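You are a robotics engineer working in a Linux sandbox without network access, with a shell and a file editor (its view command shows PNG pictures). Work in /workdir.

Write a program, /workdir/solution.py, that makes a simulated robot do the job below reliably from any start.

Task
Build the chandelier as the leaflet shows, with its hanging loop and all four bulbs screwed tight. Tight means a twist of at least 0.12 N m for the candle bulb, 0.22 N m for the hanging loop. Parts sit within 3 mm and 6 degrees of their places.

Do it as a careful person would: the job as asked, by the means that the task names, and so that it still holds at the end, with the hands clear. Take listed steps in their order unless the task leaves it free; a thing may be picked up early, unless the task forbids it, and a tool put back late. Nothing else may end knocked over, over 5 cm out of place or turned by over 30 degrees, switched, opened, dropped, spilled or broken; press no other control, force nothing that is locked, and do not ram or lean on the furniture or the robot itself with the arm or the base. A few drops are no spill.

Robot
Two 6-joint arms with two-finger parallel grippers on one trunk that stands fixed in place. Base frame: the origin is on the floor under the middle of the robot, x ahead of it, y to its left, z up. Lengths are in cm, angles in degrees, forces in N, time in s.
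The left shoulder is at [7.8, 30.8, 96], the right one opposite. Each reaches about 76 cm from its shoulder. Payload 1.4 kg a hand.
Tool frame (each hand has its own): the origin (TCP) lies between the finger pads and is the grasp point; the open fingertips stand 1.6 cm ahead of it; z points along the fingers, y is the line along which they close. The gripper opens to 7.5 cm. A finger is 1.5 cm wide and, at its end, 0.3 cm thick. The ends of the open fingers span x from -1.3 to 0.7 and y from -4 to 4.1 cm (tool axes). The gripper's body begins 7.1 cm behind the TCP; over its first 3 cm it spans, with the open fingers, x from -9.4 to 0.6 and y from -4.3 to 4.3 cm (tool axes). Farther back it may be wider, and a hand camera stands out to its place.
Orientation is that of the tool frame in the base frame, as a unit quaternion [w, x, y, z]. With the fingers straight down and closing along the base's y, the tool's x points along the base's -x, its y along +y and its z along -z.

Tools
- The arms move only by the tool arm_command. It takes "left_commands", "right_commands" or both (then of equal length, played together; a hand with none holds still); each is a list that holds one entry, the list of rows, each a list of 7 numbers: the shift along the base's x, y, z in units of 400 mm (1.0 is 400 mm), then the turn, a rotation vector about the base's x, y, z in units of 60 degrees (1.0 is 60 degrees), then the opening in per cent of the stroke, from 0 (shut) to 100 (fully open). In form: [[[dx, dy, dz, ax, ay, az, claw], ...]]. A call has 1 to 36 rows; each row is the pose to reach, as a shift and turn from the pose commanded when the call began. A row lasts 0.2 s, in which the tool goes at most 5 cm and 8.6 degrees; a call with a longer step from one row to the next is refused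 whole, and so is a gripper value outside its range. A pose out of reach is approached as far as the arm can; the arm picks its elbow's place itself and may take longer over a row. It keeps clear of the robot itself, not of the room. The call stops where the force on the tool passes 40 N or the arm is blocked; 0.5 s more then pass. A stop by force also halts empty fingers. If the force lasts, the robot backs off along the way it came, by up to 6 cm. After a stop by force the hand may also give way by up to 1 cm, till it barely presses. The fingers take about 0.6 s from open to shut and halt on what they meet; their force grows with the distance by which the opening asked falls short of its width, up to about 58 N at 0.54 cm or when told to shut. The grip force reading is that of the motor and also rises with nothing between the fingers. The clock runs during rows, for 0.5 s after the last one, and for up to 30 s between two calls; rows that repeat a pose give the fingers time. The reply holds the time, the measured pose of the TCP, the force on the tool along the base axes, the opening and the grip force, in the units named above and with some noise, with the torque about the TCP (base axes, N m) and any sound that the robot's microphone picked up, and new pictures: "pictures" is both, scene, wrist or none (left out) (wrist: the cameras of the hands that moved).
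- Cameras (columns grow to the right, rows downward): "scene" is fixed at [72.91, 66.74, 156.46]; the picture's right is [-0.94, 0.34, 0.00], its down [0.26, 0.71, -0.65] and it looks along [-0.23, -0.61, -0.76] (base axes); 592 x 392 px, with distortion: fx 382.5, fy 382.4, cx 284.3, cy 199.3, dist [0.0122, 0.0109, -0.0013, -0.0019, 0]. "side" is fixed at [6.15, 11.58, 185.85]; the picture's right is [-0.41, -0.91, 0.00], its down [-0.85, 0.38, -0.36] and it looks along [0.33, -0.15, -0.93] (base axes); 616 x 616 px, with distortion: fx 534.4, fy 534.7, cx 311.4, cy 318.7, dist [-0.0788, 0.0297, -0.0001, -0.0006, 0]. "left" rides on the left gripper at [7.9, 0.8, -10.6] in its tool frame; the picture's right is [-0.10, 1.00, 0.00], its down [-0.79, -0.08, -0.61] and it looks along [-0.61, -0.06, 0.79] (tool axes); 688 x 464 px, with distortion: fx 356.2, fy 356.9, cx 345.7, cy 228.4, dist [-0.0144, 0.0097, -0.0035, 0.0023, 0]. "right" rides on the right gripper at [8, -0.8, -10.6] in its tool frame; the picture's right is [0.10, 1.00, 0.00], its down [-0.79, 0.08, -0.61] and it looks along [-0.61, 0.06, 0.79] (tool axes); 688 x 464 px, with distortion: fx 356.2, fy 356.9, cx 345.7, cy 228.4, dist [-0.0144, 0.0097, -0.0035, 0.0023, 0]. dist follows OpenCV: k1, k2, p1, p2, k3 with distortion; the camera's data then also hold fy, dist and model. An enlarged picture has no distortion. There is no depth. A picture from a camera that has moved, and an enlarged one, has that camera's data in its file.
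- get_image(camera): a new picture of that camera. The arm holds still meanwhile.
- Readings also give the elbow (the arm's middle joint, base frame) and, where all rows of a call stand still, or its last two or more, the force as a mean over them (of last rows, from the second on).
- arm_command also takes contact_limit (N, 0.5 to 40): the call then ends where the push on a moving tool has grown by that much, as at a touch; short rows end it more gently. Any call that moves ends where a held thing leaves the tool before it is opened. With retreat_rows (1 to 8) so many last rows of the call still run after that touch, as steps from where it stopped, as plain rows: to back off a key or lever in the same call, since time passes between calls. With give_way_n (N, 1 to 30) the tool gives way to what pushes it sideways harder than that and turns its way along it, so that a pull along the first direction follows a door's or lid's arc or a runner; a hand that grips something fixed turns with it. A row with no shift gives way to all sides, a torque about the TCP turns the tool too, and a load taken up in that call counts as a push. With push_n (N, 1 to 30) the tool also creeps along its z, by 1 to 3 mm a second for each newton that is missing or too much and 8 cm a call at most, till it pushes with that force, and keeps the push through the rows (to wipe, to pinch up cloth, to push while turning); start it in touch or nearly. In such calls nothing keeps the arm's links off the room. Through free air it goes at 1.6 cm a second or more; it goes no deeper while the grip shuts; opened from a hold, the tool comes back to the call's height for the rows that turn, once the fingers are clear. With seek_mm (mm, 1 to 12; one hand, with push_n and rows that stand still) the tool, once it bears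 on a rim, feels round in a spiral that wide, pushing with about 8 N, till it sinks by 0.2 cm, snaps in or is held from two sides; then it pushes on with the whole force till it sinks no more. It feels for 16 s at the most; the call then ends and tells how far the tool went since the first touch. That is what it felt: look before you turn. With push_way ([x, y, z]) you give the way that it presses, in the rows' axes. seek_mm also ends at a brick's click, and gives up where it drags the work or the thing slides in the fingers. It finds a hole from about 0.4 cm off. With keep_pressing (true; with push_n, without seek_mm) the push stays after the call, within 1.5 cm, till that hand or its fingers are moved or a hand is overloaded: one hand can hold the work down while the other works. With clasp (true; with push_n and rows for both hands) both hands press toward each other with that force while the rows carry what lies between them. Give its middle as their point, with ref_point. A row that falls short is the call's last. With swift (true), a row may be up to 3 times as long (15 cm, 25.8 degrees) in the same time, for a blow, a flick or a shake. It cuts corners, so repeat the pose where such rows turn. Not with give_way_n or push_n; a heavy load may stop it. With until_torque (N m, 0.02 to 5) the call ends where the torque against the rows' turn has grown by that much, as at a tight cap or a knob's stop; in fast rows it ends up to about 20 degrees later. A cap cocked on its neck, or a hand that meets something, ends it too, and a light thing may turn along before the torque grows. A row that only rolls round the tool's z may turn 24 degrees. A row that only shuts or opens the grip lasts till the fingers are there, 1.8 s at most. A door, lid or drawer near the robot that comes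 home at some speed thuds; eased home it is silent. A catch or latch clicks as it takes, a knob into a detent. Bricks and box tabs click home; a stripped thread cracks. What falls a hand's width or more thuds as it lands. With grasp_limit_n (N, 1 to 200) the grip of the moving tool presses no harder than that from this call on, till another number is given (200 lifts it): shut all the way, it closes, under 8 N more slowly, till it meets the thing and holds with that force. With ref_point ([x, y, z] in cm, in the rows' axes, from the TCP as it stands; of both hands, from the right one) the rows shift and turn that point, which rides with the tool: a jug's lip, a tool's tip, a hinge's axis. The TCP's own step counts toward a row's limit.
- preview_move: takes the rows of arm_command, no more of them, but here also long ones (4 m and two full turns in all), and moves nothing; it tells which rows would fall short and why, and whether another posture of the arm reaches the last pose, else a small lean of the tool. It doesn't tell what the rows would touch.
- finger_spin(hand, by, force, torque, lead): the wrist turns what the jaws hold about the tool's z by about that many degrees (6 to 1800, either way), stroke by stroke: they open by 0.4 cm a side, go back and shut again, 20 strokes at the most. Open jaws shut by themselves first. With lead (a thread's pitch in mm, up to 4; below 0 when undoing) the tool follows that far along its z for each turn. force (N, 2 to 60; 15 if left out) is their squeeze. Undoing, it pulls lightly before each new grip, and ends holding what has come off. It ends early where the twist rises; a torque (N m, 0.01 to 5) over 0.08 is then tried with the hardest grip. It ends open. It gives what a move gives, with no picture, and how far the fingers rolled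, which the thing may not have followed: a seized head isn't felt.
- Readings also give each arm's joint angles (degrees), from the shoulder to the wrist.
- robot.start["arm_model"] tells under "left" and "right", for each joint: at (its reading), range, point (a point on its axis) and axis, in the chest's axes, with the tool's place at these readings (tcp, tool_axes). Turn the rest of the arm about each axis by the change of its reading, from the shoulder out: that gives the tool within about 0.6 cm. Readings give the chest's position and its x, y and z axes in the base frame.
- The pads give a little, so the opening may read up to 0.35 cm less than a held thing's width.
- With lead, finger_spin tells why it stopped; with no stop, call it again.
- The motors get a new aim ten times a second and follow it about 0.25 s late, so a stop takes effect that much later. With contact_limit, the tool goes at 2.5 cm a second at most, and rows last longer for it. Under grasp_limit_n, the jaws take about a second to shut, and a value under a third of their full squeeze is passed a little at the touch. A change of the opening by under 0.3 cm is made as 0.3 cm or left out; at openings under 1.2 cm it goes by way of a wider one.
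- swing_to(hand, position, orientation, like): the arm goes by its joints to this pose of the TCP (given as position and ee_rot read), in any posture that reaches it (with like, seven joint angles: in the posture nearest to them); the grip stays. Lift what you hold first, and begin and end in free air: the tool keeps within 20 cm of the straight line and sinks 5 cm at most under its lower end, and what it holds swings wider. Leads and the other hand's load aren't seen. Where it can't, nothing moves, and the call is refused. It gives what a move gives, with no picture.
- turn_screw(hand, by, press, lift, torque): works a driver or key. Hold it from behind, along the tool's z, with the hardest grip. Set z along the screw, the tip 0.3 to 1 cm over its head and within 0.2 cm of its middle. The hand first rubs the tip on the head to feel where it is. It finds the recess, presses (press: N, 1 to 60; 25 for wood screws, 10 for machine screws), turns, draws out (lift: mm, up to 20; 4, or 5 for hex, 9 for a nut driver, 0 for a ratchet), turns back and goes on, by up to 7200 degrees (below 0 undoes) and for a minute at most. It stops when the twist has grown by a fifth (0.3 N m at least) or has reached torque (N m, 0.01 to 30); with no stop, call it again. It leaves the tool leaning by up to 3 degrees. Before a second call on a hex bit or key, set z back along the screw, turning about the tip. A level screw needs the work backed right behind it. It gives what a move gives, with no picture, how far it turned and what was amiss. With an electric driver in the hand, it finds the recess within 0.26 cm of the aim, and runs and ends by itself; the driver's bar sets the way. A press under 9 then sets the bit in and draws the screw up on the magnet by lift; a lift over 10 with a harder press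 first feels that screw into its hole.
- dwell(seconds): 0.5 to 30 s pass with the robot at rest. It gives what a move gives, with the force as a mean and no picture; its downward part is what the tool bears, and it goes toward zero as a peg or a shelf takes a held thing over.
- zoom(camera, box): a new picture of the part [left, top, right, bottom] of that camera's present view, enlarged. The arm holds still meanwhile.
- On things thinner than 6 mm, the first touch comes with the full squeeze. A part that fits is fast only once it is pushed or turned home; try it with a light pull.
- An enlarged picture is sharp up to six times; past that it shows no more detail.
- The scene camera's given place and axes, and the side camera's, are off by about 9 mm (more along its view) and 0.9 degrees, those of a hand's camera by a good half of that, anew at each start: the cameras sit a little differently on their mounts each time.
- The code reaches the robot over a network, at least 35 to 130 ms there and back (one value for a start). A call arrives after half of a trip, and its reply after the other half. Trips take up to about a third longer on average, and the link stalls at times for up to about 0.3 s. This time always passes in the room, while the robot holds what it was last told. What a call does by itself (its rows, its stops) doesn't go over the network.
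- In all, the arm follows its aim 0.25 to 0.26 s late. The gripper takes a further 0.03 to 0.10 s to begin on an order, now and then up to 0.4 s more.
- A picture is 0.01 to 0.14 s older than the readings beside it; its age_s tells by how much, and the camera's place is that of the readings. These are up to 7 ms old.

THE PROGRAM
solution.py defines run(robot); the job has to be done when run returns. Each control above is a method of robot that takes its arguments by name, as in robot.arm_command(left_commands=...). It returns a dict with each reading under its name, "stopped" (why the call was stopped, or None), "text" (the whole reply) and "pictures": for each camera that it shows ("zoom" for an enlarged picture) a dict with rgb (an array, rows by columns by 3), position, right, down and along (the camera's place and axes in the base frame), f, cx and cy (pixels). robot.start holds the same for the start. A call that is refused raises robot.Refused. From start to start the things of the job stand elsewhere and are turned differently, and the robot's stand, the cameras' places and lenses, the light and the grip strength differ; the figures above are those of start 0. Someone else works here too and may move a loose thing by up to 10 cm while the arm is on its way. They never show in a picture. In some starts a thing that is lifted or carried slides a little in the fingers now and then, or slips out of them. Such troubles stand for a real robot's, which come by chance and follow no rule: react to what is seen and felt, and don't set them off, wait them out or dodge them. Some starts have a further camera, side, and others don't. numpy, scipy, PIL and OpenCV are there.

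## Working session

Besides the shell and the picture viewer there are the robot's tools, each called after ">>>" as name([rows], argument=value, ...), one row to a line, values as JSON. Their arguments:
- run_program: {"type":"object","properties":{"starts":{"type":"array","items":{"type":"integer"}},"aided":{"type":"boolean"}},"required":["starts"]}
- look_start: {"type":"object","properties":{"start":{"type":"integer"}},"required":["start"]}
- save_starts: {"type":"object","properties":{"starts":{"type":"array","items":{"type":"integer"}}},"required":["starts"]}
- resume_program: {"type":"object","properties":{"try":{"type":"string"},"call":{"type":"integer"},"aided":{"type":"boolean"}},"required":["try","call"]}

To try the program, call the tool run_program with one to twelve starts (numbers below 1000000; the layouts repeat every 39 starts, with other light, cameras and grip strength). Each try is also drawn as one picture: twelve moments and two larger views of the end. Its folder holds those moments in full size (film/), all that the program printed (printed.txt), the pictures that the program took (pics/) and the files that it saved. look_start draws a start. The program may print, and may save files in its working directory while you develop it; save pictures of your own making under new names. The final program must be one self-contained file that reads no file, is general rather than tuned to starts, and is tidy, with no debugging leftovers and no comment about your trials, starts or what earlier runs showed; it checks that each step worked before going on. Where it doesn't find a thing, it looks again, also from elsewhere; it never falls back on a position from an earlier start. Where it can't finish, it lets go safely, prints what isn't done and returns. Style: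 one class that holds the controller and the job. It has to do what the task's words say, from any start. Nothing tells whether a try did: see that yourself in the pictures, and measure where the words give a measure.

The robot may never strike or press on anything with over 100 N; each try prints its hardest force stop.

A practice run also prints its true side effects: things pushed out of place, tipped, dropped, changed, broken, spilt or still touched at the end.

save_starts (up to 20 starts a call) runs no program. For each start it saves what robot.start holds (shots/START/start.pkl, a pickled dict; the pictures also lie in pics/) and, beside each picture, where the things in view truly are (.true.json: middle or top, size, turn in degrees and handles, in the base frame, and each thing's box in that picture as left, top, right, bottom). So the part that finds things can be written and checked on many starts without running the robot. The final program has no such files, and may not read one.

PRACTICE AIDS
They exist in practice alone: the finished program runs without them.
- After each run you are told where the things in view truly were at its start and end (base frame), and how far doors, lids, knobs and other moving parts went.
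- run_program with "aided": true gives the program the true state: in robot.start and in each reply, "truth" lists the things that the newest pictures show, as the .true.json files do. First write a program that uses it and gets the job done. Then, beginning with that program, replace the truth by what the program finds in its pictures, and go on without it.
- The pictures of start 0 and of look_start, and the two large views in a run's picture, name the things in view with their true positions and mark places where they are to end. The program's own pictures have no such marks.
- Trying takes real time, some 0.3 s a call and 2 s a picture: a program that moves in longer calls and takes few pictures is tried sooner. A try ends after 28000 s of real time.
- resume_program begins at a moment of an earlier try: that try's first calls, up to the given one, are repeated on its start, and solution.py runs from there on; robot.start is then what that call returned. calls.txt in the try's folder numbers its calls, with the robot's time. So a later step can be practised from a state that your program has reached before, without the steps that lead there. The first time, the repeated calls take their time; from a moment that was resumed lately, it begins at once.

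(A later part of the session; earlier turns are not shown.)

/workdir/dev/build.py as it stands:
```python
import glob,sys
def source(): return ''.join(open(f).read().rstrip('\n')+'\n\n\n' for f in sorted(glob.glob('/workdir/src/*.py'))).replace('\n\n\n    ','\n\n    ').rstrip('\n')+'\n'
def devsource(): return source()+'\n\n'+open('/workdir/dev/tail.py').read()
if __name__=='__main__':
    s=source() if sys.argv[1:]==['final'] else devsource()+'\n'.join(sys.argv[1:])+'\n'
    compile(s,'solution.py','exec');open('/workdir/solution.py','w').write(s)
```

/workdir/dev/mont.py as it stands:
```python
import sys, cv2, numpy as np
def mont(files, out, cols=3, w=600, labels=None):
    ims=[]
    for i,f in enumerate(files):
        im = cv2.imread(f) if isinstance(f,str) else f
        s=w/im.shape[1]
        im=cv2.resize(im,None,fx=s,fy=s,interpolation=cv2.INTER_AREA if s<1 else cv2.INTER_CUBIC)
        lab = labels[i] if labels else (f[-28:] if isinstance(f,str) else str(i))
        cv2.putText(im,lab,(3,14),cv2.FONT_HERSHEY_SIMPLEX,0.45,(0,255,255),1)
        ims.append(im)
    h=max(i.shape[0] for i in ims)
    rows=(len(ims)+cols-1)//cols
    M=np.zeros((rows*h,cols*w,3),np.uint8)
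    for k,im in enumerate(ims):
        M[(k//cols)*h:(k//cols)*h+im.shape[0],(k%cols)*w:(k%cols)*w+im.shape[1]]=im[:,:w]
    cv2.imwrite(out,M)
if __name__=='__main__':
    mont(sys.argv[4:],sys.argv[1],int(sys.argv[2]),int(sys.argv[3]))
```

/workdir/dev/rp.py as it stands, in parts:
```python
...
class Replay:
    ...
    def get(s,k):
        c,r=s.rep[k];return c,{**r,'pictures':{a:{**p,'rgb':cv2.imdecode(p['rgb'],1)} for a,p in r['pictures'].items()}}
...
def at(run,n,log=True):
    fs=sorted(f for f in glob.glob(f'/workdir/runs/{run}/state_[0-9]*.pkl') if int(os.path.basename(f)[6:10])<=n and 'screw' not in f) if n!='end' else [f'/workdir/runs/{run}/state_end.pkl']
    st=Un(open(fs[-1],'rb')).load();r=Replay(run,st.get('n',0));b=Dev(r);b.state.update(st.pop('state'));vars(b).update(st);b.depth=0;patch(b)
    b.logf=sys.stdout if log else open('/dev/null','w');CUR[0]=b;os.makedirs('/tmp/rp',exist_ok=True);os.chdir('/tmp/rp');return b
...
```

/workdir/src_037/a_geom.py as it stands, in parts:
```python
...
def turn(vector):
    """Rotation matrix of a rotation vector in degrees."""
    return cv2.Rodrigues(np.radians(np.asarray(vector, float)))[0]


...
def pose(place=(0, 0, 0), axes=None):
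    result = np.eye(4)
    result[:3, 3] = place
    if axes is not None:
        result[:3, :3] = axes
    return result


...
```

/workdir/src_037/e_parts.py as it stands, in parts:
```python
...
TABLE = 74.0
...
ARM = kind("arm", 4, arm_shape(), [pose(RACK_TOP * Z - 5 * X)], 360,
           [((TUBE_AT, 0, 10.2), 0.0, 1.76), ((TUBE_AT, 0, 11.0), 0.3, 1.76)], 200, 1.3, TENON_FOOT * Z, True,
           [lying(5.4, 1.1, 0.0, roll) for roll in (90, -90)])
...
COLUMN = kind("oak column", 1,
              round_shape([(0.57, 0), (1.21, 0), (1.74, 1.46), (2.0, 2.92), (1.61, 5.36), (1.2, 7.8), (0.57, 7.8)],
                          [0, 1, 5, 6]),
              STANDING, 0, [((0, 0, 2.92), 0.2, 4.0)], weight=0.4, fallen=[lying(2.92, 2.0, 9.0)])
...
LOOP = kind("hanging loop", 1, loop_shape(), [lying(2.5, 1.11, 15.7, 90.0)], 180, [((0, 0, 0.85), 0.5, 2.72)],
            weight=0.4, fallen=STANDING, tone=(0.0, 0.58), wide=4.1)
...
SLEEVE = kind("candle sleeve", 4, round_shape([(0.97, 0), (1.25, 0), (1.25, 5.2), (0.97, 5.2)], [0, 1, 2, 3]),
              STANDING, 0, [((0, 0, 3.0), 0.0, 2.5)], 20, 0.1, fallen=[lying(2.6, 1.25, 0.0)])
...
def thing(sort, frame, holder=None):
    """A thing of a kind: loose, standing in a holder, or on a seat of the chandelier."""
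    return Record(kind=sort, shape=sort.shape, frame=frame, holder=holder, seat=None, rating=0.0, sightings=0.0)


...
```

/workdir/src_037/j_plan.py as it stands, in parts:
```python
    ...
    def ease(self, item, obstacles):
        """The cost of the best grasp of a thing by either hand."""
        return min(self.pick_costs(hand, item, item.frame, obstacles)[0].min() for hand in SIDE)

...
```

```bash
cd /workdir; cat src/h_control.py src/b_shape.py
```

```text
# ---------------------------------------------------------------- the job

SURVEY = np.array([(9, 13, 99, 52, 51, 105), (-8, 26, 89, 74, 36, 70), (-23, 29, 73, 77, 51, 99), (-21, 29, 65, 71, 78, 109),
                   (21, 41, 40, 77, 101, 107), (26, 34, 63, 52, 92, -80), (32, -2, 122, 53, 141, -85),
                   (74, 0, 116, 79, 129, -74), (8, -24, 131, 58, 130, -103), (-21, 12, 85, 67, 112, -50)], float)
MARGIN, FLIGHT, HOVER, RAKE = 2.4, 8.5, 2.0, 7.0
TIPPING, WRIST_DRAG = 7.0, 0.11
# A sweep into a seat at four moments: the share of the tipping, the way ahead and the depth (cm), and the push (N).
SWEEP = ((1.0, 1.0, 0.0, 0.0), (-0.2, 0.1, 0.05, 0.0), (0.2, 0.3, 0.6, 0.7), (0.3, 1.8, 1.0, 0.0))
NO_FORCE = np.zeros(3)


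class Setback(Exception):
    """A step has not worked and has to be planned anew."""


class Builder:
    """Controls the two arms and builds the chandelier with them."""

    def __init__(self, robot):
        self.robot, self.state = robot, dict(robot.start)
        self.random = np.random.default_rng(0)
        self.arms = {hand: Record(errors=ERROR_MEAN.copy(), aimed=self.read(hand), sides=np.zeros(6), play=0.0,
                                  opening=self.state[hand + "_opening"], item=None, held=None, source=None,
                                  parked=False, clear=0.0, trunk=trunk_for(hand), mounts=[],
                                  lens=view_of(robot.start["pictures"][hand]))
                     for hand in SIDE}
        self.table = Record(near=0.0, right=-56.0, left=56.0, top=TABLE + 14)
        self.things, self.hub, self.site, self.cleared, self.steps = [], None, None, None, leaflet_steps()
        self.setbacks, self.seats_in_doubt = 0, False

    # ------------------------------------------------------------ moving

    def call(self, control, **arguments):
        try:
            reply = getattr(self.robot, control)(**arguments)
        except self.robot.Refused as refusal:
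            raise Setback(f"a call was refused: {refusal}") from refusal
        self.state.update({name: value for name, value in reply.items() if name != "pictures"})
        return reply

    def read(self, hand):
        w, x, y, z = self.state[hand + "_ee_rot"]
        return pose(self.state[hand + "_position"], Rotation.from_quat([x, y, z, w]).as_matrix())

    def joints(self, hand):
        return joints_for(hand, self.read(hand))

    def tool(self, hand):
        return true_tool(hand, self.joints(hand), self.arms[hand].errors, self.arms[hand].play)

    def send(self, hand, tools, **options):
        """Command a list of poses, one a row. Returns why the arm was stopped, if it was."""
        arm = self.arms[hand]
        arm.parked, claw = False, float(np.clip(100 * arm.opening / STROKE, 0, 100))
        for first in range(0, len(tools), 36):
            part = tools[first:first + 36]
            rows = [[*(gap(tool, arm.aimed) / ([40] * 3 + [60] * 3)).tolist(), claw] for tool in part]
            stopped = self.call("arm_command", **{hand + "_commands": [rows]}, **options)["stopped"]
            arm.aimed = self.read(hand) if stopped or "seek_mm" in options else part[-1]
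            if arm.item:
                arm.item.frame = self.tool(hand) @ arm.held
            if stopped:
                return stopped
        return None

    def follow(self, hand, path, force=None, stride=4.7, hold=0, **options):
        """Take the joints along a path, in free air or with the held thing's tip exerting a force (N)."""
        arm, path = self.arms[hand], np.array(path)
        start = last = self.joints(hand)
        sides = []
        for joints in path:
            moving = np.abs(joints - last) > 0.04
            arm.sides, last = np.where(moving, np.sign(joints - last), arm.sides), np.where(moving, joints, last)
            sides.append(arm.sides)
        loads = [(np.zeros(3), NO_FORCE if force is None else force)]
        if arm.item:
            sort = arm.item.kind
            loads = [(carry(arm.held, sort.tip), loads[0][1]), (carry(arm.held, sort.shape.middle), sort.weight * Z)]
        tools = [arm.aimed]
        for tool in links(hand, joint_commands(hand, path, np.array(sides), loads))[3]:
            step = gap(tool, tools[-1])
            count = int(max(length(step[:3]) / stride, length(step[3:]) / 8.3)) + 1
            tools += [nudge(tools[-1], step * (k + 1) / count) for k in range(count)]
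        stopped = self.send(hand, tools[1:] + tools[-1:] * hold, **options)
        slews = np.r_[start[0], path[:-2, 0] if not stopped else (), self.joints(hand)[0]]
        for change in np.diff(slews):
            arm.play = float(np.clip(arm.play + change / arm.errors[14], -1, 1))
        if stopped and not options:
            raise Setback(f"the {hand} arm was stopped: {stopped}")
        if force is None:
            miss = gap(self.read(hand), links(hand, path[-1])[3])
            arm.aimed = nudge(arm.aimed, 0.35 * miss / max(1, length(miss[:3])))
        return stopped

    def readings(self, hand, tools):
        """Joint readings for true tool poses that are passed in this order."""
        arm = self.arms[hand]
        change = readings_for(hand, tools[-1], arm.errors, arm.play)[0] - self.joints(hand)[0]
        path = readings_for(hand, tools, arm.errors, np.sign(change) if abs(change) > 0.1 else arm.play)
        if joint_room(path).min() < min(-1.5, joint_room(self.joints(hand)) - 0.5):
            raise Setback(f"the {hand} arm cannot reach its aim")
        return path

    def glide(self, hand, goal, pace=1.5, **how):
        """Move the tool straight to a pose, by the pace (cm) a row, and ease it in there."""
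        start = self.tool(hand)
        step = gap(goal, start)
        count = int(max(length(step[:3]) / pace, length(step[3:]) / 6)) + 1
        shares = np.r_[1:count, count - np.array([0.45, 0.12, 0])] / count
        return self.follow(hand, self.readings(hand, np.array([nudge(start, step * share) for share in shares])), **how)

    def rise(self, hand, height):
        """Lift the tool straight by the height, or as far as the arm reaches."""
        tools = np.array([raised(self.tool(hand), lift) for lift in np.linspace(height, 0, 12)[:-1]])
        reachable = joint_room(readings_for(hand, tools, self.arms[hand].errors)) > 0
        if reachable.any():
            self.glide(hand, tools[reachable.argmax()])

    def draw_back(self, hand):
        """Rise again to the height from which the hand has come down."""
        height = self.arms[hand].clear - self.tool(hand)[2, 3]
        if height > 0.6:
            self.rise(hand, height)

    def grip(self, hand, opening, squeeze=200):
        self.arms[hand].opening = min(opening, STROKE)
        self.send(hand, [self.arms[hand].aimed], grasp_limit_n=squeeze)
        return self.state[hand + "_opening"]

    def release(self, hand, opening):
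        """Take the strain off the arm and open the fingers."""
        with contextlib.suppress(Setback):
            self.follow(hand, [self.joints(hand)], NO_FORCE, 0.6)
        self.grip(hand, opening)

    def travel(self, hand, goal, opening=None):
        """Take an arm round everything to a pose or posture, with the other arm at rest."""
        arm = self.arms[hand]
        if goal is not PARK:
            self.park(OTHER[hand])
        start = self.joints(hand)
        goal = goal if np.ndim(goal) == 1 else self.readings(hand, goal[None])[0]
        now = self.state[hand + "_opening"]
        opening = arm.opening if opening is None else min(opening, STROKE)
        balls = [hand_balls(now)] + ([hand_balls(opening)[:-len(BODY_BALLS)]] if abs(opening - now) > 0.5 and not arm.item else [])
        if arm.item:
            skin = carry(arm.held, arm.item.shape.skin)
            balls[1:] = [np.c_[skin, np.full(len(skin), 0.2)]]
        balls, obstacles, ends = np.vstack(balls), self.others(arm.item), np.array([start, goal])
        at_ends, places = self.rooms(hand, ends, balls, obstacles), links(hand, ends)[3][:, :3, 3]
        margins = np.r_[FLIGHT, np.full(at_ends.shape[1] - 1, MARGIN)]

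        def free(joints, care):
            """The room that is needed grows with the distance from either end, and a load stays over the table."""
            tcp = links(hand, joints)[3][:, :3, 3]
            away = np.linalg.norm(tcp[:, None] - places, axis=2)[..., None]
            needed = np.minimum(at_ends, 0.7 * at_ends) - 0.1 + margins * care ** 2 * away / 20
            over_table = tcp[:, 0] > min(self.table.near + 5, places[:, 0].min() - 3) if arm.item else True
            return (self.rooms(hand, joints, balls, obstacles) > np.minimum(needed.min(1), care * margins)).all(1) & over_table

        for care in (1.0, 0.7, 0.4):
            way = find_way(hand, start, goal, functools.partial(free, care=care), self.random)
            if way:
                break
        else:
            raise Setback(f"there is no free way for the {hand} arm")
        path = np.vstack([joint_steps(hand, one, other, 1.0) for one, other in zip([start] + way, way)])
        chosen = [0]
        while chosen[-1] < len(path) - 1:
            chosen.append(min(chosen[-1] + int(np.clip(min(chosen[-1] + 2, len(path) - chosen[-1]) / 2, 1, 4)), len(path) - 1))
        arm.opening, arm.clear = opening, 0.0
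        self.follow(hand, path[chosen])
        arm.clear = self.tool(hand)[2, 3]

    def park(self, hand):
        if not self.arms[hand].parked:
            self.travel(hand, PARK)
            self.arms[hand].parked = True
# ---------------------------------------------------------------- shapes

CELL = 0.025
FIELD_CELL, FIELD_REACH = 0.1, 9.0


def ring(radius, z, count=None):
    """Edge samples of a circle about z: point, tangent, way out of the material, and bluntness.

    A blunt edge shows only where it is part of the outline."""
    count = count or int(np.clip(radius * 20, 12, 84))
    angle = np.arange(count) * 2 * np.pi / count
    out = np.c_[np.cos(angle), np.sin(angle), np.zeros(count)]
    return np.c_[radius * out + z * Z, np.cross(Z, out), out, np.zeros(count)]


def blunt_ring(radius, z, count):
    edges = ring(radius, z, count)
    edges[:, 6:9] = unit(edges[:, 6:9] + Z)
    return edges


def line(start, end, out, count):
    share = (np.arange(count)[:, None] + 0.7) / (count + 0.4)
    start, end = np.asarray(start, float), np.asarray(end, float)
    return np.c_[start + share * (end - start), np.tile(np.r_[unit(end - start), out, 0], (count, 1))]


def placed(edges, frame):
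    axes = frame[:3, :3].T
    return np.c_[carry(frame, edges[:, :3]), edges[:, 3:6] @ axes, edges[:, 6:9] @ axes, edges[:, 9]]


def distance_field(profile):
    """Signed distances from a profile on a grid over (z, r), and the z at which the grid begins."""
    low = profile[:, 1].min() - FIELD_REACH
    z, r = np.mgrid[low:profile[:, 1].max() + FIELD_REACH:FIELD_CELL, 0:profile[:, 0].max() + FIELD_REACH:FIELD_CELL]
    spots = np.stack([r + 1e-6, z + 1e-6], -1)
    distance, inside = np.full(r.shape, FIELD_REACH), np.zeros(r.shape, bool)
    for start, end in zip(profile, np.roll(profile, -1, 0)):
        side, away = end - start, spots - start
        if start[0] + end[0] > 0:
            nearest = np.clip(away @ side / (side @ side), 0, 1)[..., None] * side
            distance = np.minimum(distance, np.linalg.norm(away - nearest, axis=-1))
        if side[1]:
            share = away[..., 1] / side[1]
            inside ^= (share >= 0) & (share < 1) & (away[..., 0] < share * side[0])
    return np.where(inside, -distance, distance).astype(np.float32), low


def lathe(profile, creases, frame=np.eye(4)):
    """A solid of revolution. Its (r, z) profile runs anticlockwise; creases number its sharp corners."""
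    profile = np.array(profile, float)
    sides = np.roll(profile, -1, 0) - profile
    normals = unit(np.c_[sides[:, 1], -sides[:, 0]])
    edges, flanks = [np.zeros((0, 10))], []
    for i, (corner, side, normal) in enumerate(zip(profile, sides, normals)):
        out = unit(normal + normals[i - 1])
        if i in creases or corner[0] > 0.2 and 0.9 < out @ normal < 0.999:
            edge = ring(*corner)
            edge[:, 6:9] = out[0] * edge[:, 6:9] + out[1] * Z
            edge[:, 9] = 0 if i in creases else out @ normal
            edges.append(edge)
        if abs(normal[0]) > 0.2 and corner[0] + side[0] / 2 > 1e-6:
            count = int(np.clip(round(length(side) * 3.5), 1, 24))
            flanks += [np.r_[corner + side * (k + 0.5) / count, normal] for k in range(count)]
    low = profile[:, 1].min() - 2 * CELL
    cells = (profile - [0, low]) / CELL
    mask = np.zeros((int(cells[:, 1].max()) + 4, int(cells[:, 0].max()) + 4), np.uint8)
    cv2.fillPoly(mask, [np.round(cells * 16).astype(np.int32)], 1, shift=4)
    field, field_low = distance_field(profile)
    skin = [ring(r, z, 24)[:, :3] for corner, side in zip(profile, sides)
            for r, z in corner + side * np.arange(0, 1, 1 / np.ceil(length(side)))[:, None]]
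    body = Record(frame=frame, back=inverse(frame), flanks=np.array(flanks), low=low, mask=mask > 0,
                  field=field, field_low=field_low)
    return Record(edges=placed(np.vstack(edges), frame), lathes=[body], hulls=[], skin=carry(frame, np.vstack(skin)))


def hull(corners):
    """A convex solid that hides and bumps, without edges to look for."""
    corners = np.array(corners, float)
    planes = ConvexHull(corners).equations
    planes = planes[np.unique(planes.round(4), axis=0, return_index=True)[1]]
    return Record(edges=np.zeros((0, 10)), lathes=[], hulls=[planes], skin=corners)


def box(low, high, spacing=0.4):
    corners = np.array(list(itertools.product(*zip(low, high))), float)
    signs = np.array(list(itertools.product((-1, 1), repeat=3)))
    edges = []
    for a, b in itertools.combinations(range(8), 2):
        if np.abs(signs[a] - signs[b]).sum() == 2:
            count = int(np.clip(round(length(corners[a] - corners[b]) / spacing), 1, 24))
            edges.append(line(corners[a], corners[b], unit(signs[a] + signs[b]), count))
    edges = np.vstack(edges)
    return Record(edges=edges, lathes=[], hulls=hull(corners).hulls, skin=np.vstack([corners, edges[:, :3]]))


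def marks(*edges, frame=np.eye(4)):
    """Edges drawn on a face: the rim of a pocket or a change of colour."""
    return Record(edges=placed(np.vstack(edges), frame), lathes=[], hulls=[], skin=np.zeros((0, 3)))


def union(*pieces):
    """A shape made of pieces, with a thinned set of points on its skin and a ball that holds it."""
    skin = np.vstack([piece.skin for piece in pieces])
    middle = (skin.min(0) + skin.max(0)) / 2
    skin = skin[np.argsort(-np.linalg.norm(skin - middle, axis=1), kind="stable")]
    skin = skin[np.sort(np.unique(np.round((skin - middle) / 1.1), axis=0, return_index=True)[1])]
    return Record(edges=np.vstack([piece.edges for piece in pieces]),
                  lathes=[body for piece in pieces for body in piece.lathes],
                  hulls=[planes for piece in pieces for planes in piece.hulls],
                  skin=skin, middle=middle, radius=length(skin[0] - middle), aspects={})


def moved(shape, frame):
    back = inverse(frame)
    lathes = [Record(**{**vars(body), "frame": frame @ body.frame, "back": body.back @ back}) for body in shape.lathes]
    return Record(edges=placed(shape.edges, frame), lathes=lathes, hulls=[planes @ back for planes in shape.hulls],
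                  skin=carry(frame, shape.skin))


def distance_to(shape, points):
    """How far points in the shape's frame lie outside it, up to the reach of its fields."""
    result = np.full(len(points), FIELD_REACH)
    for planes in shape.hulls:
        result = np.minimum(result, (points @ planes[:, :3].T + planes[:, 3]).max(1))
    for body in shape.lathes:
        local = carry(body.back, points)
        rows, columns = body.field.shape
        column = np.minimum(np.hypot(local[:, 0], local[:, 1]) / FIELD_CELL + 0.5, columns - 1).astype(int)
        row = np.clip((local[:, 2] - body.field_low) / FIELD_CELL + 0.5, 0, rows - 1).astype(int)
        result = np.minimum(result, body.field[row, column])
    return result


def hides(shape, points, eye):
    """Which points the shape hides from the eye, all in the shape's frame."""
    hidden = np.zeros(len(points), bool)
    for planes in shape.hulls:
        depth = points @ planes[:, :3].T + planes[:, 3]
        rate = (eye - points) @ planes[:, :3].T
        cross = -depth / np.where(np.abs(rate) < 1e-9, 1e-9, rate)
        hidden |= np.where(rate < 0, cross, 0).max(1).clip(0) < np.where(rate >= 0, cross, 1).min(1).clip(None, 1)
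    for body in shape.lathes:
        start = carry(body.back, points)
        way = unit(carry(body.back, eye) - start)
        radius, height = body.mask.shape[1] * CELL, body.mask.shape[0] * CELL
        flat = np.maximum((way[:, :2] ** 2).sum(1), 1e-9)
        nearest = -(start[:, :2] * way[:, :2]).sum(1) / flat
        inside = radius ** 2 - ((start[:, :2] + nearest[:, None] * way[:, :2]) ** 2).sum(1)
        half = np.sqrt(np.maximum(inside, 0) / flat)
        slope = np.where(np.abs(way[:, 2]) < 1e-9, 1e-9, way[:, 2])
        ends = np.sort((body.low + np.array([0, height]) - start[:, 2:]) / slope[:, None], 1)
        enter = np.maximum(np.maximum(nearest - half, ends[:, 0]), 0)
        leave = np.minimum(nearest + half, ends[:, 1])
        some = np.flatnonzero((leave > enter) & ~hidden)
        along = enter[some, None] + (leave - enter)[some, None] * np.linspace(0.01, 0.99, 40)
        probe = start[some, None] + along[..., None] * way[some, None]
        column = np.minimum(np.hypot(probe[..., 0], probe[..., 1]) / CELL + 0.5, body.mask.shape[1] - 1).astype(int)
        row = np.clip((probe[..., 2] - body.low) / CELL + 0.5, 0, body.mask.shape[0] - 1).astype(int)
        hidden[some] = body.mask[row, column].any(1)
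    return hidden


def contour(shape, eye):
    """Points on the shape's edges and outline, the normals of their planes of sight, and which are seen."""
    edges = shape.edges
    points, outs = [edges[:, :3]], [edges[:, 6:9]]
    normals = [unit(np.cross(edges[:, 3:6], edges[:, :3] - eye))]
    valid = [np.abs((normals[0] * outs[0]).sum(1)) >= edges[:, 9]]
    for body in shape.lathes:
        local = carry(body.back, eye)
        r, z, nr, nz = body.flanks.T
        cosine = (nr * r - nz * (local[2] - z)) / (nr * max(length(local[:2]), 1e-6))
        for sign in (1, -1):
            angle = np.arctan2(local[1], local[0]) + sign * np.arccos(np.clip(cosine, -1, 1))
            c, s = np.cos(angle), np.sin(angle)
            normal = np.c_[nr * c, nr * s, nz] @ body.frame[:3, :3].T
            points.append(carry(body.frame, np.c_[r * c, r * s, z]))
            normals.append(normal)
            outs.append(normal)
            valid.append(np.abs(cosine) < 0.98)
    points, normals, outs, valid = map(np.concatenate, (points, normals, outs, valid))
    normals *= np.where((normals * outs).sum(1) < 0, -1, 1)[:, None]
    valid[valid] = ~hides(shape, (points + 0.05 * outs)[valid], eye)
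    return points, normals, valid
```

```bash
cd /workdir/dev; cat > /tmp/a.py <<'EOF'
from rp import *
r=Replay('033_start187',0)
for k in (108,110,112,114):
    c,rep=r.get(k)
    p=list(rep['pictures'].values())[0]
    cv2.imwrite(f'/tmp/f{k}.png',p['rgb'][:,:,::-1])
EOF
PYTHONPATH=$PYTHONPATH:. python /tmp/a.py; cd ..; python dev/mont.py /tmp/m.png 2 688 /tmp/f108.png /tmp/f110.png /tmp/f112.png /tmp/f114.png
```

```text
(no output)
```

View /tmp/m.png

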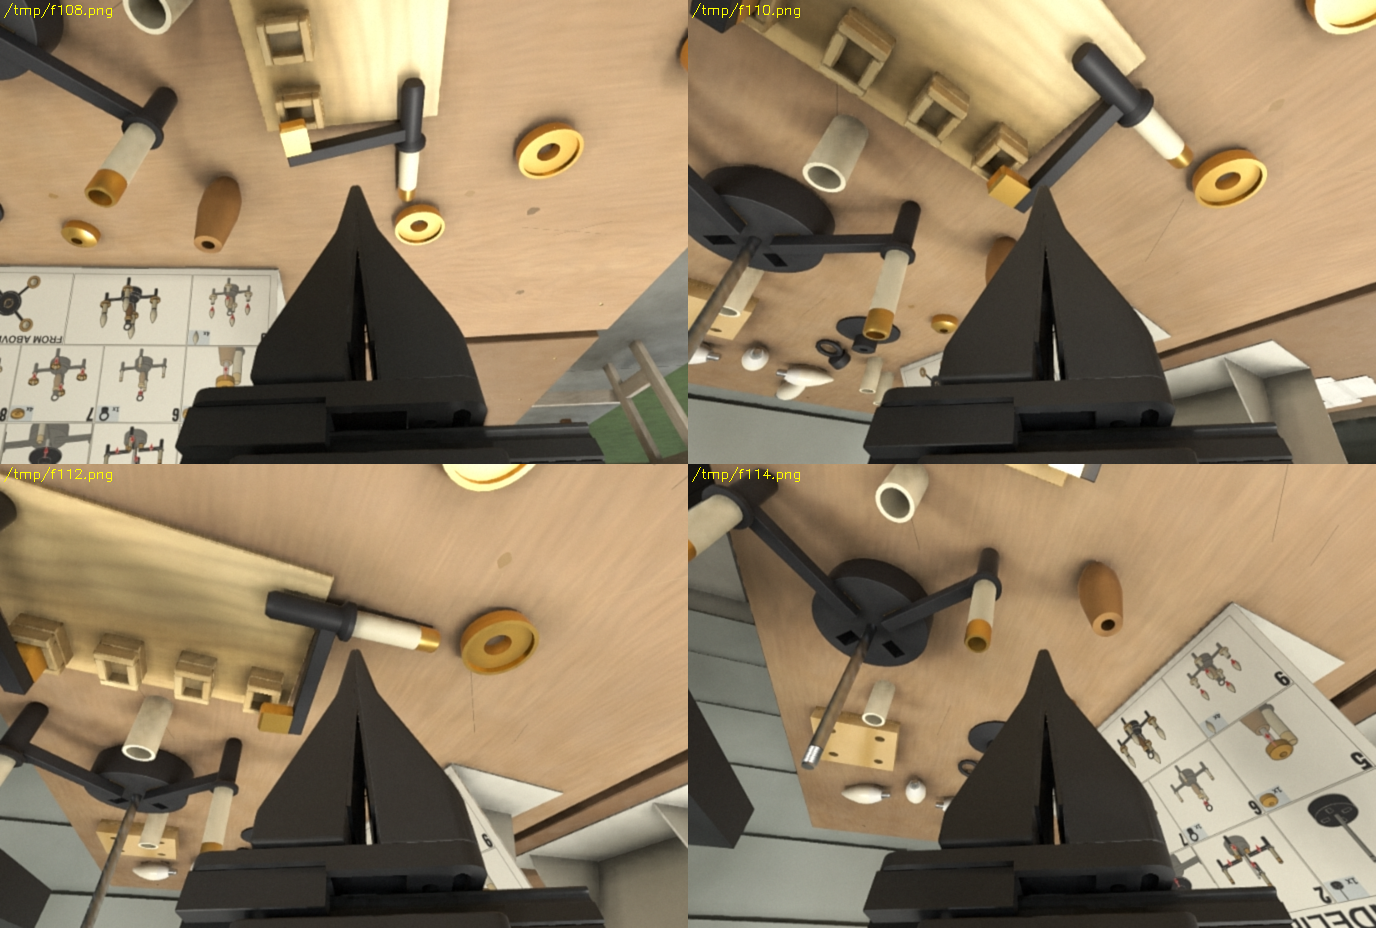

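```bash
cd /workdir/dev; cat tail.py; cat mk.py; cat > /tmp/b.py <<'EOF'
from rp import *
b=at('037_start312',42,False)
for sort in (ARM,COLUMN,LOOP,SLEEVE):
    for rest in sort.fallen:
        out=[]
        for yaw in range(0,360,45):
            it=thing(sort,pose([40,-25,TABLE],turn(Z*yaw))@rest)
            out.append(round(b.ease(it,[]),1))
        print(sort.name,out)
EOF
PYTHONPATH=$PYTHONPATH:. python /tmp/b.py
```

```text
# ---- development tail
import pickle,time,os,traceback,functools,sys
np.set_printoptions(precision=2,suppress=True,linewidth=200)
KINDS={k:v for k,v in list(globals().items()) if isinstance(v,Record) and hasattr(v,'rests')}
class Pk(pickle.Pickler):
    def persistent_id(s,o):
        if isinstance(o,Record):
            for k,v in KINDS.items():
                if o is v: return ('k',k)
                if o is v.shape: return ('s',k)
class Un(pickle.Unpickler):
    def persistent_load(s,p): return KINDS[p[1]] if p[0]=='k' else KINDS[p[1]].shape
def patch(b):
    for a in b.arms.values(): vars(a).setdefault('mounts',[])
    if b.cleared is None and any(p.part for p in b.steps[0]): b.cleared=b.hub.frame
    for old,new in zip(sum(b.steps,[]),sum(leaflet_steps(),[])): old.thread=new.thread;vars(old).setdefault('seen',old.done)
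def dump_state(b,f):
    for a in b.arms.values(): a.lens.rgb=None;a.lens.maps={}
    Pk(open(f,'wb')).dump({k:v for k,v in vars(b).items() if k not in('robot','logf','state','last_view','prev_views')}|{'state':{k:v for k,v in b.state.items() if k not in('pictures','arm_model','truth')}})
def overlay(view,things):
    im=view.rgb[:,:,::-1].copy();block_view(view,things)
    for t in things:
        d=outline(view,t.shape,t.frame,t)
        for p in d.pixels: cv2.circle(im,tuple(np.round(p*16).astype(int)),13,(0,255,0),-1,cv2.LINE_AA,4)
    return im
def short(x):
    if isinstance(x,Record):
        if hasattr(x,'rests'): return x.name
        if hasattr(x,'rating'): return f'{x.kind.name.split()[-1]}@{middle_of(x)}'
        if hasattr(x,'mouth'): return f'seat:{x.kind.name.split()[-1]}{round(heading((x.base or x).frame[:3,0]))}'
        if hasattr(x,'rgb'): return 'view'
        return '{'+' '.join(f'{k}={short(v)}' for k,v in vars(x).items() if k not in('lane',))+'}'
    if isinstance(x,np.ndarray) and x.shape==(4,4): return f'<{x[:3,3]} tilt {np.degrees(np.arccos(min(1,abs(x[2,2])))):.0f} yaw {heading(x[:3,0]):.0f}>'
    if isinstance(x,(float,np.floating)): return f'{x:.2f}'
    if isinstance(x,(list,tuple)): return '['+', '.join(short(y) for y in x[:4])+(']' if len(x)<5 else '...]')
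    return str(x).replace('\n',' ')[:80]
class Dev(Builder):
    n=0;depth=0;last_view=None
    quiet=0;record=False
    def log(s,*a):
        if s.quiet: return
        s.logf.write(f'{s.n:4d} {s.state["t"]:6.1f} '+' '*s.depth+' '.join(str(x) for x in a)+'\n');s.logf.flush()
    def call(s,control,**k):
        r=super().call(control,**k);s.n+=1
        if s.record:
            with open('replies.pkl','ab') as f: pickle.dump((s.n,control,{**{a:b for a,b in r.items() if a!='truth'},'pictures':{c:{**p,'rgb':cv2.imencode('.png',p['rgb'],[cv2.IMWRITE_PNG_COMPRESSION,1])[1]} for c,p in (r.get('pictures') or {}).items()}}),f)
        more=[l for l in r['text'].split('\n') if l.strip() and 'stops so far' not in l and not l.strip().startswith(('left','right','chest','t:','pictures'))] if control not in('zoom','get_image') else []
        if more or r.get('stopped'): s.log('!',r.get('stopped'),*more)
        return r
    def look(s,*a,**k):
        v=super().look(*a,**k);v.n=s.n;s.last_view=v;s.prev_views=(getattr(s,'prev_views',[])+[v])[-2:];return v
    def follow(s,hand,path,force=None,*a,**k):
        try: return super().follow(hand,path,force,*a,**k)
        finally:
            arm=s.arms[hand];e=gap(s.read(hand),links(hand,np.array(path)[-1])[3])
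            s.log('.',hand[0],len(path),s.tool(hand)[:3,3],'miss',e,'' if force is None else f'F{np.reshape(force,(-1,3))[-1]}',np.array(s.state[hand+'_force']).round(0),f'op {s.state[hand+"_opening"]}',*(['tip',carry(arm.item.frame,arm.item.kind.tip)-getattr(s,'mouth',np.zeros(3))] if arm.item else []))
    def tip_from(s,hand,frame):
        r=super().tip_from(hand,frame);s.log('tip',r);return r
    def tipped(s,hand,frame,lean,shift):
        s.mouth=carry(frame,s.arms[hand].item.kind.tip);return super().tipped(hand,frame,lean,shift)
def wrap_(name,save=False,pic=False,args=True):
    inner=getattr(Dev,name)
    def f(s,*a,**k):
        if save: dump_state(s,f'state_{s.n:04d}_{name}.pkl')
        t0=time.process_time()
        if not name.startswith(('choose','in_the','grip','twist','sight','height','aim')): s.log(name,*[short(x) for x in a if args])
        s.depth+=1;s.quiet+=name=='choose_site';held={h:x.held for h,x in s.arms.items()};r='EXC'
        try:
            r=inner(s,*a,**k);return r
        except Setback as e: r='SETBACK '+str(e);raise
        finally:
            s.depth-=1;s.quiet-=name=='choose_site';dt=time.process_time()-t0;extra=[]
            if name=='sight_held': extra=[gap(s.arms[a[0]].held,held[a[0]])];inner_=[Record(**{**vars(v),'frame':v.mount}) for v in a[1] if isinstance(v,Record)];[block_view(v,[]) for v in inner_];s.log('fit sight_held','%.2f share %.2f'%rating_of(inner_,s.arms[a[0]].item.shape,s.arms[a[0]].held),*extra)
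            if name=='sight_loose': extra=[short(a[1]),round(a[1].rating,2)]
            if r is not None or extra: s.log('->',name,short(r),*extra,f'cpu {dt:.1f}' if dt>0.5 else '')
            if pic and s.last_view is not None: cv2.imwrite(f'v{s.last_view.n:04d}_{name}.jpg',np.hstack([cv2.resize(overlay(v,s.things),(688,464)) for v in (s.prev_views if name=='aim_at' else [s.last_view])]))
    setattr(Dev,name,f)
_best_fit=best_fit;CUR=[None]
def best_fit(views,shape,frames,*a,**k):
    r=_best_fit(views,shape,frames,*a,**k)
    if CUR[0] and sys._getframe(1).f_code.co_name not in('polish','discover','fits'): CUR[0].log('fit',sys._getframe(1).f_code.co_name,f'{r[1]:.2f} share {r[2]:.2f}',gap(r[0],frames[0]))
    return r
for _n in('survey','mount','make_room','screw'):
    if hasattr(Dev,_n): wrap_(_n,save=True,args=_n!='mount')
for _n in('choose','choose_spot','choose_strokes','choose_slide','choose_site','choose_lookout','find_seats','in_the_way','take','insert','set_down','slide_hub','feel_in','feel_socket','rake','choose_rake','comb','find_chandelier','twist','grip','sight_held','finish','inspect','rock','lower'):
    if hasattr(Dev,_n): wrap_(_n,args=_n in('comb',))
for _n in('sight_loose','aim_at','height_of'): wrap_(_n,pic=True,args=False)
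def run(robot):
    if robot.start['t']>1: robot.start['pictures']=pickle.load(open('/workdir/shots/0/start.pkl','rb'))['pictures']
    Dev.record=True;b=Dev(robot);b.logf=open('log.txt','w');CUR[0]=b
    if os.path.exists('/workdir/dev/resume.txt') and robot.start['t']>1:
        st=min((Un(open(f,'rb')).load() for f in open('/workdir/dev/resume.txt').read().split()),key=lambda st:abs(st['state']['t']-robot.start['t']));st.pop('state');vars(b).update(st);b.depth=0;patch(b)
    import builtins;globals()['print']=lambda *a:(b.log('PRINT',*a),builtins.print(*a))
    try: b.build()
    except BaseException: b.log(traceback.format_exc());traceback.print_exc(limit=-2)
    dump_state(b,'state_end.pkl');print('calls',b.n,'cpu',round(time.process_time()),'MB',__import__('resource').getrusage(0).ru_maxrss//1024,'seated',sum(bool(p.part) for st in b.steps for p in st))
_persist=Dev.recover
def _rec(s):
    if s.setbacks>4: raise RuntimeError('dev abort')
    _persist(s)
Dev.recover=_rec
"mk.py run call step: state file in the middle of a step, by replay"
from rp import *
import rp
run,n,k=sys.argv[1],int(sys.argv[2]),int(sys.argv[3])
keep=rp.dump_state;rp.dump_state=lambda *a:None
b=at(run,n,False)
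for j in [j for j in b.robot.rep if j>n]: del b.robot.rep[j]
ins=b.insert
def spy(plan): b.xplan=plan;return ins(plan)
b.insert=spy
try: b.persist(functools.partial(b.mount,b.steps[k]),3)
except EOFError as e: print(e,b.n,b.state['t'])
del b.insert
keep(b,f'/workdir/dev/mid_{run}_{n}.pkl')
arm [np.float64(12.6), np.float64(10.6), np.float64(10.1), np.float64(11.6), np.float64(10.9), np.float64(9.9), np.float64(10.3), np.float64(12.6)]
arm [np.float64(12.4), np.float64(12.8), np.float64(11.6), np.float64(9.9), np.float64(10.3), np.float64(11.6), np.float64(10.8), np.float64(11.4)]
oak column [np.float64(4.0), np.float64(3.7), np.float64(2.0), np.float64(1.7), np.float64(1.8), np.float64(1.8), np.float64(1.9), np.float64(3.3)]
hanging loop [np.float64(8.7), np.float64(8.7), np.float64(8.7), np.float64(8.7), np.float64(8.7), np.float64(8.7), np.float64(8.7), np.float64(8.7)]
candle sleeve [np.float64(11.9), np.float64(11.5), np.float64(10.1), np.float64(9.8), np.float64(9.9), np.float64(9.8), np.float64(9.9), np.float64(11.1)]
```

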